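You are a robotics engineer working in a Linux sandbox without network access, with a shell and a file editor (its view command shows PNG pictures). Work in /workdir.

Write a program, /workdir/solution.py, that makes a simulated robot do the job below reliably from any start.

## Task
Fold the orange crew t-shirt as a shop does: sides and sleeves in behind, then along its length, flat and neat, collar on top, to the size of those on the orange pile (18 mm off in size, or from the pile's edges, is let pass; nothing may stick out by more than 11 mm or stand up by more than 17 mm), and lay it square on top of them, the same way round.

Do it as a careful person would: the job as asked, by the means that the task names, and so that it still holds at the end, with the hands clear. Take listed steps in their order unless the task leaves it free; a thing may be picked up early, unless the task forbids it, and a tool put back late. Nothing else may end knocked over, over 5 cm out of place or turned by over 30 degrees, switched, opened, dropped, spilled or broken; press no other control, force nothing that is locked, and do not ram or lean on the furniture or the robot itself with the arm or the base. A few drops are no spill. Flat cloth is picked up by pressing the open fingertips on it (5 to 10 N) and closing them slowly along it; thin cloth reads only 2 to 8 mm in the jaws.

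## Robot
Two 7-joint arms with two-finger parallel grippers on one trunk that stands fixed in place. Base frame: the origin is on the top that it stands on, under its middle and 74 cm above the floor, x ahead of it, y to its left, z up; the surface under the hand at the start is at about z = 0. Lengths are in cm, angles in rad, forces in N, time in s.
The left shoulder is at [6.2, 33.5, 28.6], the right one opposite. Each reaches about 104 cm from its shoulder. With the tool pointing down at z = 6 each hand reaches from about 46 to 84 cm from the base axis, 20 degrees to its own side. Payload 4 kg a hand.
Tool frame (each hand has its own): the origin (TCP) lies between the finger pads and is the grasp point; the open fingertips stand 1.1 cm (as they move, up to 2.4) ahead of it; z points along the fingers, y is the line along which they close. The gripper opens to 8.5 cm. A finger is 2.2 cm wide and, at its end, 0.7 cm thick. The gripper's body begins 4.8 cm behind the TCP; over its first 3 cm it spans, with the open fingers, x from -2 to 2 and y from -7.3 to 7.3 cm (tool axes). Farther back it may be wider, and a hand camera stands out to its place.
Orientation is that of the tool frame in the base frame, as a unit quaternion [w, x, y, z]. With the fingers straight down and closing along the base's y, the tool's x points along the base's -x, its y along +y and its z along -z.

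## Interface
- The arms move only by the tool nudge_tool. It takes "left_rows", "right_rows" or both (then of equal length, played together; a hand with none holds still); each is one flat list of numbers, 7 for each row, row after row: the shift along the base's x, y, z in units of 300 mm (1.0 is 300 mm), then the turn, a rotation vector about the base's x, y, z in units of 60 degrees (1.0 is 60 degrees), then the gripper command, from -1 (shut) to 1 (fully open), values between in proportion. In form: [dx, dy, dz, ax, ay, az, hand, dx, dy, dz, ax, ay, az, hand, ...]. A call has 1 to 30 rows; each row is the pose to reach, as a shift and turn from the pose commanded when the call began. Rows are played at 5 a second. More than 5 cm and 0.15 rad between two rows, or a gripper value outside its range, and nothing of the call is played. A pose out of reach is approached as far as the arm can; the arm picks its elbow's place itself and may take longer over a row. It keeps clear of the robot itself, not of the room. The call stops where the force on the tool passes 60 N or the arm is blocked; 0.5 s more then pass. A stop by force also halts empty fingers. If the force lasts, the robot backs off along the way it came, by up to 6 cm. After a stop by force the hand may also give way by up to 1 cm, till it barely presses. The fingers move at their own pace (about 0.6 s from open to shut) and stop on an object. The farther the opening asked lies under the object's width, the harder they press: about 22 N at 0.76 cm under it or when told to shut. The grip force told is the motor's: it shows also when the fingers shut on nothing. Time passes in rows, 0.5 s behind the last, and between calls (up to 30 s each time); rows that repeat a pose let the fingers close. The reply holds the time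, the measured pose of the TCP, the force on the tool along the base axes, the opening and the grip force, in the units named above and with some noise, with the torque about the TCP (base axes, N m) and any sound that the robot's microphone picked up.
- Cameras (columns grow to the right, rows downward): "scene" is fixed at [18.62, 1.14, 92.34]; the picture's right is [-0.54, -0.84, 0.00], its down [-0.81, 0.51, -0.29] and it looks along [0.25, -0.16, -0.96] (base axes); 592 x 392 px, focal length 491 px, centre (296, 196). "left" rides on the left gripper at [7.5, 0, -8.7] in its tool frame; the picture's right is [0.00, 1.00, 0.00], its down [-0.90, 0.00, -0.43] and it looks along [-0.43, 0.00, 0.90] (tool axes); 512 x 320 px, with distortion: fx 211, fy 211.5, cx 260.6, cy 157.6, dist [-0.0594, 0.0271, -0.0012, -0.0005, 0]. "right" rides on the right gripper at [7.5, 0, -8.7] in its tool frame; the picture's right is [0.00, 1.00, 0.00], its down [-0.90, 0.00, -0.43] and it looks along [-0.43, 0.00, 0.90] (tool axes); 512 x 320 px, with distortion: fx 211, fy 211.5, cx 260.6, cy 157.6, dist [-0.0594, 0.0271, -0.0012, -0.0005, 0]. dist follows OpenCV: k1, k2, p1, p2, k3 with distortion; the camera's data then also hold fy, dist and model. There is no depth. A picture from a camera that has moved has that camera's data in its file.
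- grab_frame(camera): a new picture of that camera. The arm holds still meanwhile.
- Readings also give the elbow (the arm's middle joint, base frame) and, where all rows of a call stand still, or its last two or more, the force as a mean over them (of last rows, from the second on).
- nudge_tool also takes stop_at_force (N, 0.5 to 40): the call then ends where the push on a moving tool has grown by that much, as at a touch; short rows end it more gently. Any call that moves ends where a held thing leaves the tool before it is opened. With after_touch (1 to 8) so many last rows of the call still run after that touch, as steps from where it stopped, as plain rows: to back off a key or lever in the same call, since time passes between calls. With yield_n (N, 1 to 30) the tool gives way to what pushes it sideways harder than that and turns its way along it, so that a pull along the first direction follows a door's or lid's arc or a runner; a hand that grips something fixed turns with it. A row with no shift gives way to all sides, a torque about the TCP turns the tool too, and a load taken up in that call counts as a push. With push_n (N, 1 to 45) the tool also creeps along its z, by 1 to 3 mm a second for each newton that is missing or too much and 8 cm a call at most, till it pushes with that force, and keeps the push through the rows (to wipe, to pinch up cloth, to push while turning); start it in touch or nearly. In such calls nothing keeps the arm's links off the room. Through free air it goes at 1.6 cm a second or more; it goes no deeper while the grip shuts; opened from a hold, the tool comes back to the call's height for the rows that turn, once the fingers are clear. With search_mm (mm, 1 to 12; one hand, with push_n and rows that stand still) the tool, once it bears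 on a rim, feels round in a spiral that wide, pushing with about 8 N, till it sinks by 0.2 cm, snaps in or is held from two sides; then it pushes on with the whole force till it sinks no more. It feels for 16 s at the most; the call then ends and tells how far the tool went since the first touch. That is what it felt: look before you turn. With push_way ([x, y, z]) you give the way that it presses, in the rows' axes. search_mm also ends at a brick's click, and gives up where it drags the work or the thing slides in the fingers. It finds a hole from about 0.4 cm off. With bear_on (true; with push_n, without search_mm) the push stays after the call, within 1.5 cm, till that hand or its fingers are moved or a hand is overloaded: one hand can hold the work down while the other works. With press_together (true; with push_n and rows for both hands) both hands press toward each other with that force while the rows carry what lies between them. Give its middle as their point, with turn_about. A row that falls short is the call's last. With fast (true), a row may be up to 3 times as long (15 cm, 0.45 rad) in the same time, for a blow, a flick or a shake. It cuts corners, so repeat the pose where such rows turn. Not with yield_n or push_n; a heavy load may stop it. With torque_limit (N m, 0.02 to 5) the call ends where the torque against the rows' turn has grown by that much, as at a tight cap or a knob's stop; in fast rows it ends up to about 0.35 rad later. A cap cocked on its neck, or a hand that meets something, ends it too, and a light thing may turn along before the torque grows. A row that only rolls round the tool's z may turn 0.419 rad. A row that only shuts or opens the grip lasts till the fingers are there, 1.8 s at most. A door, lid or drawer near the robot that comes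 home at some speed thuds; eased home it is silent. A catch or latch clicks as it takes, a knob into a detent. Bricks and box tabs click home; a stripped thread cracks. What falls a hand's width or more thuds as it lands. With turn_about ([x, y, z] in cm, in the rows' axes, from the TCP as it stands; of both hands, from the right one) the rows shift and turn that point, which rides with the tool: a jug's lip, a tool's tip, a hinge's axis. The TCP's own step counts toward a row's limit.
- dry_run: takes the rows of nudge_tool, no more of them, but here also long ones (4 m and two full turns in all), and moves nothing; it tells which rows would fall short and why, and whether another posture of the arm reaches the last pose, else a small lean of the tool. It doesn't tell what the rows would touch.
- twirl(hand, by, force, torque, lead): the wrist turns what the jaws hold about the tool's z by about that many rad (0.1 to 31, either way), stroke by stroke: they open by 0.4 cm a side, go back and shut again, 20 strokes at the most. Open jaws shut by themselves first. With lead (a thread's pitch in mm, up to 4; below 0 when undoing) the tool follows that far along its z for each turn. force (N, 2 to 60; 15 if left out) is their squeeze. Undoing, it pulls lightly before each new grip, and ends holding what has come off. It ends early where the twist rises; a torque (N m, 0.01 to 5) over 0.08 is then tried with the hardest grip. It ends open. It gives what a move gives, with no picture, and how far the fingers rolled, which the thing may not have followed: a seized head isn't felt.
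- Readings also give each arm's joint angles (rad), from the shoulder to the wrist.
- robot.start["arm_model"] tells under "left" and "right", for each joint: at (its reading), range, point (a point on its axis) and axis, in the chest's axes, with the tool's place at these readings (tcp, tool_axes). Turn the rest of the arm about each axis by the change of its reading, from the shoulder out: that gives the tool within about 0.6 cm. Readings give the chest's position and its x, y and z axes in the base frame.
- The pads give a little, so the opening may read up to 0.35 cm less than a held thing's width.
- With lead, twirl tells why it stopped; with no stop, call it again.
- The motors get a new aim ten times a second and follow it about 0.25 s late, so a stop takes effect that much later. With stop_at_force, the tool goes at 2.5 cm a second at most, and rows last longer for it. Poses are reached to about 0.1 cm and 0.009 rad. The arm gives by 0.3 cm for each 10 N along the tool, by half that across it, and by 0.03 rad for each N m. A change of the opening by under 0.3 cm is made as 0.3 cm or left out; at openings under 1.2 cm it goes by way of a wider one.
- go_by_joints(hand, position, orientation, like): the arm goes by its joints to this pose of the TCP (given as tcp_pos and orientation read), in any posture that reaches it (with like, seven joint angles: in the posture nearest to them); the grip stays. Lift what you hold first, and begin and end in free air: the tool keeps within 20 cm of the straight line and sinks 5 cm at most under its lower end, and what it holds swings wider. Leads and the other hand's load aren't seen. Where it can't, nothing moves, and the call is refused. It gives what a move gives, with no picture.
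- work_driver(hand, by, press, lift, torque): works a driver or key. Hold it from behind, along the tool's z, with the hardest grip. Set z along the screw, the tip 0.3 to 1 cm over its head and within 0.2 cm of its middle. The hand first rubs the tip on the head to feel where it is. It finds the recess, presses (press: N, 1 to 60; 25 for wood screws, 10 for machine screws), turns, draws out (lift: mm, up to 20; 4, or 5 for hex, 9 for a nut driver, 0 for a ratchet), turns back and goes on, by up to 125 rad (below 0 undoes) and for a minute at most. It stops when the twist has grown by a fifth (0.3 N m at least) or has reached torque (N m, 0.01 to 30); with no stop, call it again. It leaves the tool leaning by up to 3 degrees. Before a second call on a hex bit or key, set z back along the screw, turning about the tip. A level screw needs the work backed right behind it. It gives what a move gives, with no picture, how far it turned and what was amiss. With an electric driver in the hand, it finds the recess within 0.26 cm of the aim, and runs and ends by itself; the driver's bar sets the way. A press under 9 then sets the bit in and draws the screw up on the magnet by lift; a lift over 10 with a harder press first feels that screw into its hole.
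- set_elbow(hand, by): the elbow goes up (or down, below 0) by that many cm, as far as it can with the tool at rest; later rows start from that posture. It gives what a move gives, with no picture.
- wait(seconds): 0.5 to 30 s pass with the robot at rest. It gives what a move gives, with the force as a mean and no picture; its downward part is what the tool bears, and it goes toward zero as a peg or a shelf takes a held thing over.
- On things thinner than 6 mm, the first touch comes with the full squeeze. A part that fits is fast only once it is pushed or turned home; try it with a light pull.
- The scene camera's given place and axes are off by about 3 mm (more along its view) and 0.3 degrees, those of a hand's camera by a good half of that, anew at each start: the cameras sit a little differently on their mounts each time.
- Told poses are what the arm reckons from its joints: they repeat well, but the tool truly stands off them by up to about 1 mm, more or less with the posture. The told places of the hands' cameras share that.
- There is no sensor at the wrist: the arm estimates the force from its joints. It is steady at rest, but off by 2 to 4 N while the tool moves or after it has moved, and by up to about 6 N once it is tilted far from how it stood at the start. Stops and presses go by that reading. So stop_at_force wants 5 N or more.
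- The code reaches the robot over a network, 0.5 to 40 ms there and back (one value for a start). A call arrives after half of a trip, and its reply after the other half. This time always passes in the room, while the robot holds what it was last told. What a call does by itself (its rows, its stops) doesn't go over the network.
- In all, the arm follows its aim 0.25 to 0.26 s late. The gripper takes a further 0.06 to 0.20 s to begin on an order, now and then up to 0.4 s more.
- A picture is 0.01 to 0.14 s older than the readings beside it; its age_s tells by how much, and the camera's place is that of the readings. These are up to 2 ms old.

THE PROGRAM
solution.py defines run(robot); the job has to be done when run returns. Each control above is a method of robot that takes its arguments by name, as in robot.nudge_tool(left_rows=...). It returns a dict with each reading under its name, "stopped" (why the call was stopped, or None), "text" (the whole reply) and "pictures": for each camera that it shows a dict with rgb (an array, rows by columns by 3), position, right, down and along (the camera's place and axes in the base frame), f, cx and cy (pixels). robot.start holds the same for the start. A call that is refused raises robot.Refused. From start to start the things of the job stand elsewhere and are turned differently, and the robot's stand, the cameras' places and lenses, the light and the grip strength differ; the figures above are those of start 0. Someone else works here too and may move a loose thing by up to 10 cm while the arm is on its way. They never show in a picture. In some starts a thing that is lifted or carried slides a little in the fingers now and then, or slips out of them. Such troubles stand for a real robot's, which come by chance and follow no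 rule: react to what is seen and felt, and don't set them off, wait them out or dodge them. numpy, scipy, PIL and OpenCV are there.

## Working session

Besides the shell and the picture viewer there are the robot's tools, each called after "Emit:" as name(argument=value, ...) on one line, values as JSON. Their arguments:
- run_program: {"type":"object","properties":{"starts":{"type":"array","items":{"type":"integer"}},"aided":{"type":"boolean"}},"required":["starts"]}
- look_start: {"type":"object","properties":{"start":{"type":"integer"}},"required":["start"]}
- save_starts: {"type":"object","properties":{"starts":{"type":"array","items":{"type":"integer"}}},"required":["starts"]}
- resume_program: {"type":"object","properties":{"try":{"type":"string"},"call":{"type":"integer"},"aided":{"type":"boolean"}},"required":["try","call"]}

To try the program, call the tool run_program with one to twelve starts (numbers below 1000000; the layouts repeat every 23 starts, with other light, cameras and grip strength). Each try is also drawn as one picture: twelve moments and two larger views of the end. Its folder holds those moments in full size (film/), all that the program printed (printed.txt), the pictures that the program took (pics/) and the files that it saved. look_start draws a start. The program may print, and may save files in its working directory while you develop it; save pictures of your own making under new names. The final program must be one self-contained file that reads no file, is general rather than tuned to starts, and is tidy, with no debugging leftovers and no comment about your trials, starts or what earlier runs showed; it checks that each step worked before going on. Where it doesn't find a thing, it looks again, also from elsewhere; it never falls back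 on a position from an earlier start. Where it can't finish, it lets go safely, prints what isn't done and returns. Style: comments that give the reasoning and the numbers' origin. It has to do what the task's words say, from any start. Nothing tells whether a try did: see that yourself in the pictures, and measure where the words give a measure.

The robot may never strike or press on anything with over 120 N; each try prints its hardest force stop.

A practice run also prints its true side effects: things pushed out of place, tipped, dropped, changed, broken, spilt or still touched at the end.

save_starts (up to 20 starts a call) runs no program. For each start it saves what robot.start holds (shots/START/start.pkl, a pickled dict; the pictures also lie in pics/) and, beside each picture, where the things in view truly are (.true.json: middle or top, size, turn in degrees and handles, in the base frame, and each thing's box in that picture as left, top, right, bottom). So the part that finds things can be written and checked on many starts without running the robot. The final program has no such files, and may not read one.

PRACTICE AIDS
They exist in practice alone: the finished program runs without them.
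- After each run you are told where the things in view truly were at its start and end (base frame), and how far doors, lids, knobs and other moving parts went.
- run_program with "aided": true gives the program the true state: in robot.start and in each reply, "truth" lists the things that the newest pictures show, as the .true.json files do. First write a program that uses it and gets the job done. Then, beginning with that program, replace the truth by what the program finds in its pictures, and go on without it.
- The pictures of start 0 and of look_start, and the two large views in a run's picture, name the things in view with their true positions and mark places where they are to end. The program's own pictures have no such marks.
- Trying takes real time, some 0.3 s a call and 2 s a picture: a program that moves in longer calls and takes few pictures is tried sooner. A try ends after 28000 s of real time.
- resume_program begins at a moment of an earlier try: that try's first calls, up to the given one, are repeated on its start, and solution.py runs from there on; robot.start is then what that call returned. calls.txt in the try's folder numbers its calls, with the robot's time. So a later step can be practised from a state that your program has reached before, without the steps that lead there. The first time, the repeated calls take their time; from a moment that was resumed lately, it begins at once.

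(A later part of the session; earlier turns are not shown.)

Emit:
run_program(starts=[230,254,278,302,326,350,374,398,422,446,470,494], aided=true)

```text
start 230: the program ran to its end; ended at 33 s after 15 calls; force stops 0; side effects: none; picture: runs/023_start230/film.png
truly, at the start (base frame, cm): orange crew t-shirt middle [42.4, -1.8, 3.0], its own corners (two of the hem, then the upper outer ends) [[50.2, -3.7, 0.2], [43.5, 1.1, 0.5], [43.5, 6.8, 0.1], [48.0, -10.6, 0.1]], the middle of its top edge [32.5, 0.6, 0.9], 18% lying open; folded orange t-shirt middle [31.6, 28.5, 3.1], turned 113.0 degrees; folded orange t-shirt middle [30.8, 27.5, 1.0], turned 111.0 degrees
truly, at the end (base frame, cm): orange crew t-shirt middle [42.4, -1.8, 3.0], its own corners (two of the hem, then the upper outer ends) [[50.2, -3.7, 0.2], [43.5, 1.1, 0.5], [43.5, 6.8, 0.1], [48.0, -10.6, 0.1]], the middle of its top edge [32.5, 0.6, 0.9], 18% lying open; folded orange t-shirt middle [31.6, 28.5, 3.1], turned 113.0 degrees; folded orange t-shirt middle [30.8, 27.5, 1.0], turned 111.0 degrees

start 254: the program ran to its end; ended at 22 s after 10 calls; force stops 0; side effects: none; picture: runs/023_start254/film.png
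truly, at the start (base frame, cm): orange crew t-shirt middle [33.5, -16.7, 3.0], its own corners (two of the hem, then the upper outer ends) [[41.5, -17.5, 0.2], [34.2, -13.6, 0.5], [33.4, -8.0, 0.1], [40.4, -24.6, 0.1]], the middle of its top edge [23.4, -15.8, 0.9], 18% lying open
truly, at the end (base frame, cm): orange crew t-shirt middle [33.5, -16.7, 3.0], its own corners (two of the hem, then the upper outer ends) [[41.5, -17.5, 0.2], [34.2, -13.6, 0.5], [33.4, -8.0, 0.1], [40.4, -24.6, 0.1]], the middle of its top edge [23.4, -15.8, 0.9], 18% lying open

start 278: the program ran to its end; ended at 32 s after 15 calls; force stops 0; side effects: none; picture: runs/023_start278/film.png
truly, at the start (base frame, cm): orange crew t-shirt middle [51.8, 32.3, 3.0], its own corners (two of the hem, then the upper outer ends) [[55.1, 25.0, 0.2], [54.7, 33.3, 0.5], [59.2, 36.8, 0.1], [48.4, 22.4, 0.1]], the middle of its top edge [47.4, 41.5, 0.9], 18% lying open; folded orange t-shirt middle [68.1, 52.4, 3.1], turned 36.0 degrees; folded orange t-shirt middle [67.7, 53.4, 1.0], turned 33.0 degrees
truly, at the end (base frame, cm): orange crew t-shirt middle [51.8, 32.3, 3.0], its own corners (two of the hem, then the upper outer ends) [[55.1, 25.0, 0.2], [54.7, 33.3, 0.5], [59.2, 36.8, 0.1], [48.4, 22.4, 0.1]], the middle of its top edge [47.4, 41.5, 0.9], 18% lying open; folded orange t-shirt middle [68.1, 52.4, 3.1], turned 36.0 degrees; folded orange t-shirt middle [67.7, 53.4, 1.0], turned 33.0 degrees

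start 302: the program ran to its end; ended at 33 s after 15 calls; force stops 0; side effects: none; picture: runs/023_start302/film.png
truly, at the start (base frame, cm): orange crew t-shirt middle [27.2, -7.8, 3.0], its own corners (two of the hem, then the upper outer ends) [[35.0, -9.6, 0.2], [28.2, -4.9, 0.5], [28.0, 0.8, 0.1], [33.1, -16.5, 0.1]], the middle of its top edge [17.2, -5.8, 0.9], 18% lying open; folded orange t-shirt middle [31.2, 30.0, 3.1], turned 95.0 degrees; folded orange t-shirt middle [30.0, 29.1, 1.0], turned 93.0 degrees
truly, at the end (base frame, cm): orange crew t-shirt middle [27.2, -7.8, 3.0], its own corners (two of the hem, then the upper outer ends) [[35.0, -9.6, 0.2], [28.2, -4.9, 0.5], [28.0, 0.8, 0.1], [33.1, -16.5, 0.1]], the middle of its top edge [17.2, -5.8, 0.9], 18% lying open; folded orange t-shirt middle [31.2, 30.0, 3.1], turned 95.0 degrees; folded orange t-shirt middle [30.0, 29.1, 1.0], turned 93.0 degrees

start 326: the program ran to its end; ended at 32 s after 15 calls; force stops 0; side effects: none; picture: runs/023_start326/film.png
truly, at the start (base frame, cm): orange crew t-shirt middle [19.6, -3.7, 3.0], its own corners (two of the hem, then the upper outer ends) [[24.4, -10.1, 0.2], [22.2, -2.1, 0.5], [25.8, 2.3, 0.1], [18.4, -14.1, 0.1]], the middle of its top edge [13.3, 4.3, 0.9], 18% lying open; folded orange t-shirt middle [46.7, 35.0, 3.1], turned 63.0 degrees; folded orange t-shirt middle [45.1, 34.7, 1.0], turned 61.0 degrees
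truly, at the end (base frame, cm): orange crew t-shirt middle [19.6, -3.7, 3.0], its own corners (two of the hem, then the upper outer ends) [[24.4, -10.1, 0.2], [22.2, -2.1, 0.5], [25.8, 2.3, 0.1], [18.4, -14.1, 0.1]], the middle of its top edge [13.3, 4.3, 0.9], 18% lying open; folded orange t-shirt middle [46.7, 35.0, 3.1], turned 63.0 degrees; folded orange t-shirt middle [45.1, 34.7, 1.0], turned 61.0 degrees

start 350: the program ran to its end; ended at 24 s after 10 calls; force stops 0; side effects: none; picture: runs/023_start350/film.png
truly, at the start (base frame, cm): orange crew t-shirt middle [55.5, 28.2, 3.0], its own corners (two of the hem, then the upper outer ends) [[56.4, 20.2, 0.2], [58.6, 28.2, 0.5], [63.9, 30.2, 0.1], [49.2, 19.8, 0.1]], the middle of its top edge [54.2, 38.3, 0.9], 18% lying open
truly, at the end (base frame, cm): orange crew t-shirt middle [55.5, 28.2, 3.0], its own corners (two of the hem, then the upper outer ends) [[56.4, 20.2, 0.2], [58.6, 28.2, 0.5], [63.9, 30.2, 0.1], [49.2, 19.8, 0.1]], the middle of its top edge [54.2, 38.3, 0.9], 18% lying open

start 374: the program ran to its end; ended at 7 s after 2 calls; force stops 0; side effects: none; picture: runs/023_start374/film.png
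truly, at the start (base frame, cm): orange crew t-shirt middle [27.4, -27.3, 3.0], its own corners (two of the hem, then the upper outer ends) [[35.4, -26.3, 0.2], [27.4, -24.2, 0.5], [25.4, -18.9, 0.1], [35.8, -33.6, 0.1]], the middle of its top edge [17.3, -28.7, 0.9], 18% lying open
truly, at the end (base frame, cm): orange crew t-shirt middle [27.4, -27.3, 3.0], its own corners (two of the hem, then the upper outer ends) [[35.4, -26.3, 0.2], [27.4, -24.2, 0.5], [25.4, -18.9, 0.1], [35.8, -33.6, 0.1]], the middle of its top edge [17.3, -28.7, 0.9], 18% lying open

start 398: the program ran to its end; ended at 32 s after 15 calls; force stops 0; side effects: none; picture: runs/023_start398/film.png
truly, at the start (base frame, cm): orange crew t-shirt middle [42.5, 20.8, 3.0], its own corners (two of the hem, then the upper outer ends) [[44.7, 13.1, 0.2], [45.6, 21.3, 0.5], [50.5, 24.1, 0.1], [37.6, 11.5, 0.1]], the middle of its top edge [39.6, 30.6, 0.9], 18% lying open; folded orange t-shirt middle [70.7, 48.5, 3.1], turned 50.0 degrees; folded orange t-shirt middle [69.3, 48.8, 1.0], turned 47.0 degrees
truly, at the end (base frame, cm): orange crew t-shirt middle [42.5, 20.8, 3.0], its own corners (two of the hem, then the upper outer ends) [[44.7, 13.1, 0.2], [45.6, 21.3, 0.5], [50.5, 24.1, 0.1], [37.6, 11.5, 0.1]], the middle of its top edge [39.6, 30.6, 0.9], 18% lying open; folded orange t-shirt middle [70.7, 48.5, 3.1], turned 50.0 degrees; folded orange t-shirt middle [69.3, 48.8, 1.0], turned 47.0 degrees

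start 422: the program ran to its end; ended at 24 s after 10 calls; force stops 0; side effects: none; picture: runs/023_start422/film.png
truly, at the start (base frame, cm): orange crew t-shirt middle [17.5, 57.6, 3.0], its own corners (two of the hem, then the upper outer ends) [[25.4, 56.3, 0.2], [18.3, 60.6, 0.5], [17.9, 66.2, 0.1], [23.8, 49.2, 0.1]], the middle of its top edge [7.4, 59.1, 0.9], 18% lying open
truly, at the end (base frame, cm): orange crew t-shirt middle [17.5, 57.6, 3.0], its own corners (two of the hem, then the upper outer ends) [[25.4, 56.3, 0.2], [18.3, 60.6, 0.5], [17.9, 66.2, 0.1], [23.8, 49.2, 0.1]], the middle of its top edge [7.4, 59.1, 0.9], 18% lying open

start 446: the program ran to its end; ended at 32 s after 15 calls; force stops 0; side effects: none; picture: runs/023_start446/film.png
truly, at the start (base frame, cm): orange crew t-shirt middle [35.7, 13.9, 3.0], its own corners (two of the hem, then the upper outer ends) [[38.8, 6.4, 0.2], [38.7, 14.7, 0.5], [43.3, 18.0, 0.1], [31.9, 4.1, 0.1]], the middle of its top edge [31.7, 23.2, 0.9], 18% lying open; folded orange t-shirt middle [51.9, 40.8, 3.1], turned 19.0 degrees; folded orange t-shirt middle [50.9, 41.2, 1.0], turned 16.0 degrees
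truly, at the end (base frame, cm): orange crew t-shirt middle [35.7, 13.9, 3.0], its own corners (two of the hem, then the upper outer ends) [[38.8, 6.4, 0.2], [38.7, 14.7, 0.5], [43.3, 18.0, 0.1], [31.9, 4.1, 0.1]], the middle of its top edge [31.7, 23.2, 0.9], 18% lying open; folded orange t-shirt middle [51.9, 40.8, 3.1], turned 19.0 degrees; folded orange t-shirt middle [50.9, 41.2, 1.0], turned 16.0 degrees

start 470: the program ran to its end; ended at 17 s after 7 calls; force stops 0; side effects: none; picture: runs/023_start470/film.png
truly, at the start (base frame, cm): orange crew t-shirt middle [38.3, 12.0, 3.0], its own corners (two of the hem, then the upper outer ends) [[43.2, 5.6, 0.2], [40.9, 13.6, 0.5], [44.5, 18.0, 0.1], [37.2, 1.5, 0.1]], the middle of its top edge [32.0, 20.0, 0.9], 18% lying open; folded orange t-shirt middle [69.5, 47.1, 3.1], turned 78.0 degrees; folded orange t-shirt middle [68.5, 46.8, 1.0], turned 75.0 degrees
truly, at the end (base frame, cm): orange crew t-shirt middle [38.3, 12.0, 3.0], its own corners (two of the hem, then the upper outer ends) [[43.2, 5.6, 0.2], [40.9, 13.6, 0.5], [44.5, 18.0, 0.1], [37.2, 1.5, 0.1]], the middle of its top edge [32.0, 20.0, 0.9], 18% lying open

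start 494: the program ran to its end; ended at 31 s after 15 calls; force stops 0; side effects: none; picture: runs/023_start494/film.png
truly, at the start (base frame, cm): orange crew t-shirt middle [40.6, 15.5, 3.0], its own corners (two of the hem, then the upper outer ends) [[42.6, 7.7, 0.2], [43.7, 15.9, 0.5], [48.7, 18.6, 0.1], [35.5, 6.3, 0.1]], the middle of its top edge [38.0, 25.3, 0.9], 18% lying open; folded orange t-shirt middle [53.0, 46.0, 3.1], turned 62.0 degrees; folded orange t-shirt middle [51.4, 45.8, 1.0], turned 59.0 degrees
truly, at the end (base frame, cm): orange crew t-shirt middle [40.6, 15.5, 3.0], its own corners (two of the hem, then the upper outer ends) [[42.6, 7.7, 0.2], [43.7, 15.9, 0.5], [48.7, 18.6, 0.1], [35.5, 6.3, 0.1]], the middle of its top edge [38.0, 25.3, 0.9], 18% lying open; folded orange t-shirt middle [53.0, 46.0, 3.1], turned 62.0 degrees; folded orange t-shirt middle [51.4, 45.8, 1.0], turned 59.0 degrees
```

Emit:
run_program(starts=[518,542,566,590,614,638,662,686,710,734,758], aided=true)

```text
start 518: the program ran to its end; ended at 3 s after 2 calls; force stops 0; side effects: none; picture: runs/024_start518/film.png
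truly, at the start (base frame, cm): orange crew t-shirt middle [48.2, 19.3, 3.0], its own corners (two of the hem, then the upper outer ends) [[54.7, 14.5, 0.2], [50.3, 21.5, 0.5], [52.4, 26.8, 0.1], [50.1, 9.0, 0.1]], the middle of its top edge [39.9, 25.2, 0.9], 18% lying open
truly, at the end (base frame, cm): orange crew t-shirt middle [48.2, 19.3, 3.0], its own corners (two of the hem, then the upper outer ends) [[54.7, 14.5, 0.2], [50.3, 21.5, 0.5], [52.4, 26.8, 0.1], [50.1, 9.0, 0.1]], the middle of its top edge [39.9, 25.2, 0.9], 18% lying open

start 542: the program ran to its end; ended at 32 s after 15 calls; force stops 0; side effects: none; picture: runs/024_start542/film.png
truly, at the start (base frame, cm): orange crew t-shirt middle [51.6, 23.3, 3.0], its own corners (two of the hem, then the upper outer ends) [[54.7, 15.9, 0.2], [54.5, 24.2, 0.5], [59.1, 27.7, 0.1], [47.9, 13.5, 0.1]], the middle of its top edge [47.4, 32.6, 0.9], 18% lying open; folded orange t-shirt middle [60.0, 53.3, 3.1], turned 38.0 degrees; folded orange t-shirt middle [59.6, 54.2, 1.0], turned 35.0 degrees
truly, at the end (base frame, cm): orange crew t-shirt middle [51.6, 23.3, 3.0], its own corners (two of the hem, then the upper outer ends) [[54.7, 15.9, 0.2], [54.5, 24.2, 0.5], [59.1, 27.7, 0.1], [47.9, 13.5, 0.1]], the middle of its top edge [47.4, 32.6, 0.9], 18% lying open; folded orange t-shirt middle [60.0, 53.3, 3.1], turned 38.0 degrees; folded orange t-shirt middle [59.6, 54.2, 1.0], turned 35.0 degrees

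start 566: the program ran to its end; ended at 37 s after 15 calls; force stops 0; side effects: none; picture: runs/024_start566/film.png
truly, at the start (base frame, cm): orange crew t-shirt middle [39.8, 39.5, 3.0], its own corners (two of the hem, then the upper outer ends) [[47.7, 38.3, 0.2], [40.6, 42.5, 0.5], [40.0, 48.1, 0.1], [46.3, 31.3, 0.1]], the middle of its top edge [29.7, 40.8, 0.9], 18% lying open; folded orange t-shirt middle [35.8, 67.7, 3.1], turned 107.0 degrees; folded orange t-shirt middle [34.9, 66.4, 1.0], turned 105.0 degrees
truly, at the end (base frame, cm): orange crew t-shirt middle [39.8, 39.5, 3.0], its own corners (two of the hem, then the upper outer ends) [[47.7, 38.3, 0.2], [40.6, 42.5, 0.5], [40.0, 48.1, 0.1], [46.3, 31.3, 0.1]], the middle of its top edge [29.7, 40.8, 0.9], 18% lying open; folded orange t-shirt middle [35.8, 67.7, 3.1], turned 107.0 degrees; folded orange t-shirt middle [34.9, 66.4, 1.0], turned 105.0 degrees

start 590: the program ran to its end; ended at 32 s after 15 calls; force stops 0; side effects: none; picture: runs/024_start590/film.png
truly, at the start (base frame, cm): orange crew t-shirt middle [36.8, 10.6, 3.0], its own corners (two of the hem, then the upper outer ends) [[38.2, 2.7, 0.2], [39.9, 10.8, 0.5], [45.1, 13.1, 0.1], [31.0, 1.8, 0.1]], the middle of its top edge [34.9, 20.6, 0.9], 18% lying open; folded orange t-shirt middle [54.4, 37.1, 3.1], turned 24.0 degrees; folded orange t-shirt middle [53.5, 37.6, 1.0], turned 22.0 degrees
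truly, at the end (base frame, cm): orange crew t-shirt middle [36.8, 10.6, 3.0], its own corners (two of the hem, then the upper outer ends) [[38.2, 2.7, 0.2], [39.9, 10.8, 0.5], [45.1, 13.1, 0.1], [31.0, 1.8, 0.1]], the middle of its top edge [34.9, 20.6, 0.9], 18% lying open; folded orange t-shirt middle [54.4, 37.1, 3.1], turned 24.0 degrees; folded orange t-shirt middle [53.5, 37.6, 1.0], turned 22.0 degrees

start 614: the program ran to its end; ended at 33 s after 15 calls; force stops 0; side effects: none; picture: runs/024_start614/film.png
truly, at the start (base frame, cm): orange crew t-shirt middle [46.8, 30.3, 3.0], its own corners (two of the hem, then the upper outer ends) [[50.9, 23.4, 0.2], [49.6, 31.6, 0.5], [53.7, 35.6, 0.1], [44.5, 20.1, 0.1]], the middle of its top edge [41.5, 39.0, 0.9], 18% lying open; folded orange t-shirt middle [67.7, 53.9, 3.1], turned 53.0 degrees; folded orange t-shirt middle [66.1, 54.0, 1.0], turned 50.0 degrees
truly, at the end (base frame, cm): orange crew t-shirt middle [46.8, 30.3, 3.0], its own corners (two of the hem, then the upper outer ends) [[50.9, 23.4, 0.2], [49.6, 31.6, 0.5], [53.7, 35.6, 0.1], [44.5, 20.1, 0.1]], the middle of its top edge [41.5, 39.0, 0.9], 18% lying open; folded orange t-shirt middle [67.7, 53.9, 3.1], turned 53.0 degrees; folded orange t-shirt middle [66.1, 54.0, 1.0], turned 50.0 degrees

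start 638: the program ran to its end; ended at 23 s after 10 calls; force stops 0; side effects: none; picture: runs/024_start638/film.png
truly, at the start (base frame, cm): orange crew t-shirt middle [55.6, 37.7, 3.0], its own corners (two of the hem, then the upper outer ends) [[60.5, 31.3, 0.2], [58.2, 39.3, 0.5], [61.7, 43.7, 0.1], [54.5, 27.2, 0.1]], the middle of its top edge [49.2, 45.6, 0.9], 18% lying open
truly, at the end (base frame, cm): orange crew t-shirt middle [55.6, 37.7, 3.0], its own corners (two of the hem, then the upper outer ends) [[60.5, 31.3, 0.2], [58.2, 39.3, 0.5], [61.7, 43.7, 0.1], [54.5, 27.2, 0.1]], the middle of its top edge [49.2, 45.6, 0.9], 18% lying open

start 662: the program ran to its end; ended at 20 s after 11 calls; force stops 0; side effects: none; picture: runs/024_start662/film.png
truly, at the start (base frame, cm): orange crew t-shirt middle [31.3, -23.5, 3.0], its own corners (two of the hem, then the upper outer ends) [[39.4, -24.0, 0.2], [31.9, -20.5, 0.5], [30.8, -14.9, 0.1], [38.5, -31.2, 0.1]], the middle of its top edge [21.2, -23.1, 0.9], 18% lying open; folded orange t-shirt middle [24.3, 13.8, 3.1], turned 91.0 degrees; folded orange t-shirt middle [23.4, 13.3, 1.0], turned 89.0 degrees
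truly, at the end (base frame, cm): orange crew t-shirt middle [31.3, -23.5, 3.0], its own corners (two of the hem, then the upper outer ends) [[39.4, -24.0, 0.2], [31.9, -20.5, 0.5], [30.8, -14.9, 0.1], [38.5, -31.2, 0.1]], the middle of its top edge [21.2, -23.1, 0.9], 18% lying open; folded orange t-shirt middle [24.3, 13.8, 3.1], turned 91.0 degrees; folded orange t-shirt middle [23.4, 13.3, 1.0], turned 89.0 degrees

start 686: the program ran to its end; ended at 32 s after 15 calls; force stops 0; side effects: none; picture: runs/024_start686/film.png
truly, at the start (base frame, cm): orange crew t-shirt middle [31.9, 2.6, 3.0], its own corners (two of the hem, then the upper outer ends) [[39.1, -0.8, 0.2], [33.5, 5.2, 0.5], [34.6, 10.8, 0.1], [35.7, -7.1, 0.1]], the middle of its top edge [22.6, 6.8, 0.9], 18% lying open; folded orange t-shirt middle [34.4, 38.7, 3.1], turned 67.0 degrees; folded orange t-shirt middle [33.4, 38.4, 1.0], turned 65.0 degrees
truly, at the end (base frame, cm): orange crew t-shirt middle [31.9, 2.6, 3.0], its own corners (two of the hem, then the upper outer ends) [[39.1, -0.8, 0.2], [33.5, 5.2, 0.5], [34.6, 10.8, 0.1], [35.7, -7.1, 0.1]], the middle of its top edge [22.6, 6.8, 0.9], 18% lying open; folded orange t-shirt middle [34.4, 38.7, 3.1], turned 67.0 degrees; folded orange t-shirt middle [33.4, 38.4, 1.0], turned 65.0 degrees

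start 710: the program ran to its end; ended at 32 s after 15 calls; force stops 0; side effects: none; picture: runs/024_start710/film.png
truly, at the start (base frame, cm): orange crew t-shirt middle [47.2, 24.1, 3.0], its own corners (two of the hem, then the upper outer ends) [[50.9, 16.9, 0.2], [50.1, 25.2, 0.5], [54.4, 28.9, 0.1], [44.3, 14.0, 0.1]], the middle of its top edge [42.4, 33.1, 0.9], 18% lying open; folded orange t-shirt middle [66.6, 41.2, 3.1], turned 71.0 degrees; folded orange t-shirt middle [65.5, 41.1, 1.0], turned 68.0 degrees
truly, at the end (base frame, cm): orange crew t-shirt middle [47.2, 24.1, 3.0], its own corners (two of the hem, then the upper outer ends) [[50.9, 16.9, 0.2], [50.1, 25.2, 0.5], [54.4, 28.9, 0.1], [44.3, 14.0, 0.1]], the middle of its top edge [42.4, 33.1, 0.9], 18% lying open; folded orange t-shirt middle [66.6, 41.2, 3.1], turned 71.0 degrees; folded orange t-shirt middle [65.5, 41.1, 1.0], turned 68.0 degrees

start 734: the program ran to its end; ended at 31 s after 15 calls; force stops 0; side effects: none; picture: runs/024_start734/film.png
truly, at the start (base frame, cm): orange crew t-shirt middle [27.4, -0.4, 3.0], its own corners (two of the hem, then the upper outer ends) [[29.8, -8.1, 0.2], [30.4, 0.2, 0.5], [35.3, 3.2, 0.1], [22.8, -9.8, 0.1]], the middle of its top edge [24.2, 9.3, 0.9], 18% lying open; folded orange t-shirt middle [43.6, 28.3, 3.1], turned 19.0 degrees; folded orange t-shirt middle [42.5, 28.6, 1.0], turned 16.0 degrees
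truly, at the end (base frame, cm): orange crew t-shirt middle [27.4, -0.4, 3.0], its own corners (two of the hem, then the upper outer ends) [[29.8, -8.1, 0.2], [30.4, 0.2, 0.5], [35.3, 3.2, 0.1], [22.8, -9.8, 0.1]], the middle of its top edge [24.2, 9.3, 0.9], 18% lying open; folded orange t-shirt middle [43.6, 28.3, 3.1], turned 19.0 degrees; folded orange t-shirt middle [42.5, 28.6, 1.0], turned 16.0 degrees

start 758: the program ran to its end; ended at 33 s after 15 calls; force stops 0; side effects: none; picture: runs/024_start758/film.png
truly, at the start (base frame, cm): orange crew t-shirt middle [46.0, 11.8, 3.0], its own corners (two of the hem, then the upper outer ends) [[46.9, 3.9, 0.2], [49.0, 11.8, 0.5], [54.4, 13.8, 0.1], [39.7, 3.4, 0.1]], the middle of its top edge [44.7, 21.9, 0.9], 18% lying open; folded orange t-shirt middle [67.5, 50.9, 3.1], turned 60.0 degrees; folded orange t-shirt middle [65.9, 50.7, 1.0], turned 57.0 degrees
truly, at the end (base frame, cm): orange crew t-shirt middle [46.0, 11.8, 3.0], its own corners (two of the hem, then the upper outer ends) [[46.9, 3.9, 0.2], [49.0, 11.8, 0.5], [54.4, 13.8, 0.1], [39.7, 3.4, 0.1]], the middle of its top edge [44.7, 21.9, 0.9], 18% lying open; folded orange t-shirt middle [67.5, 50.9, 3.1], turned 60.0 degrees; folded orange t-shirt middle [65.9, 50.7, 1.0], turned 57.0 degrees
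```

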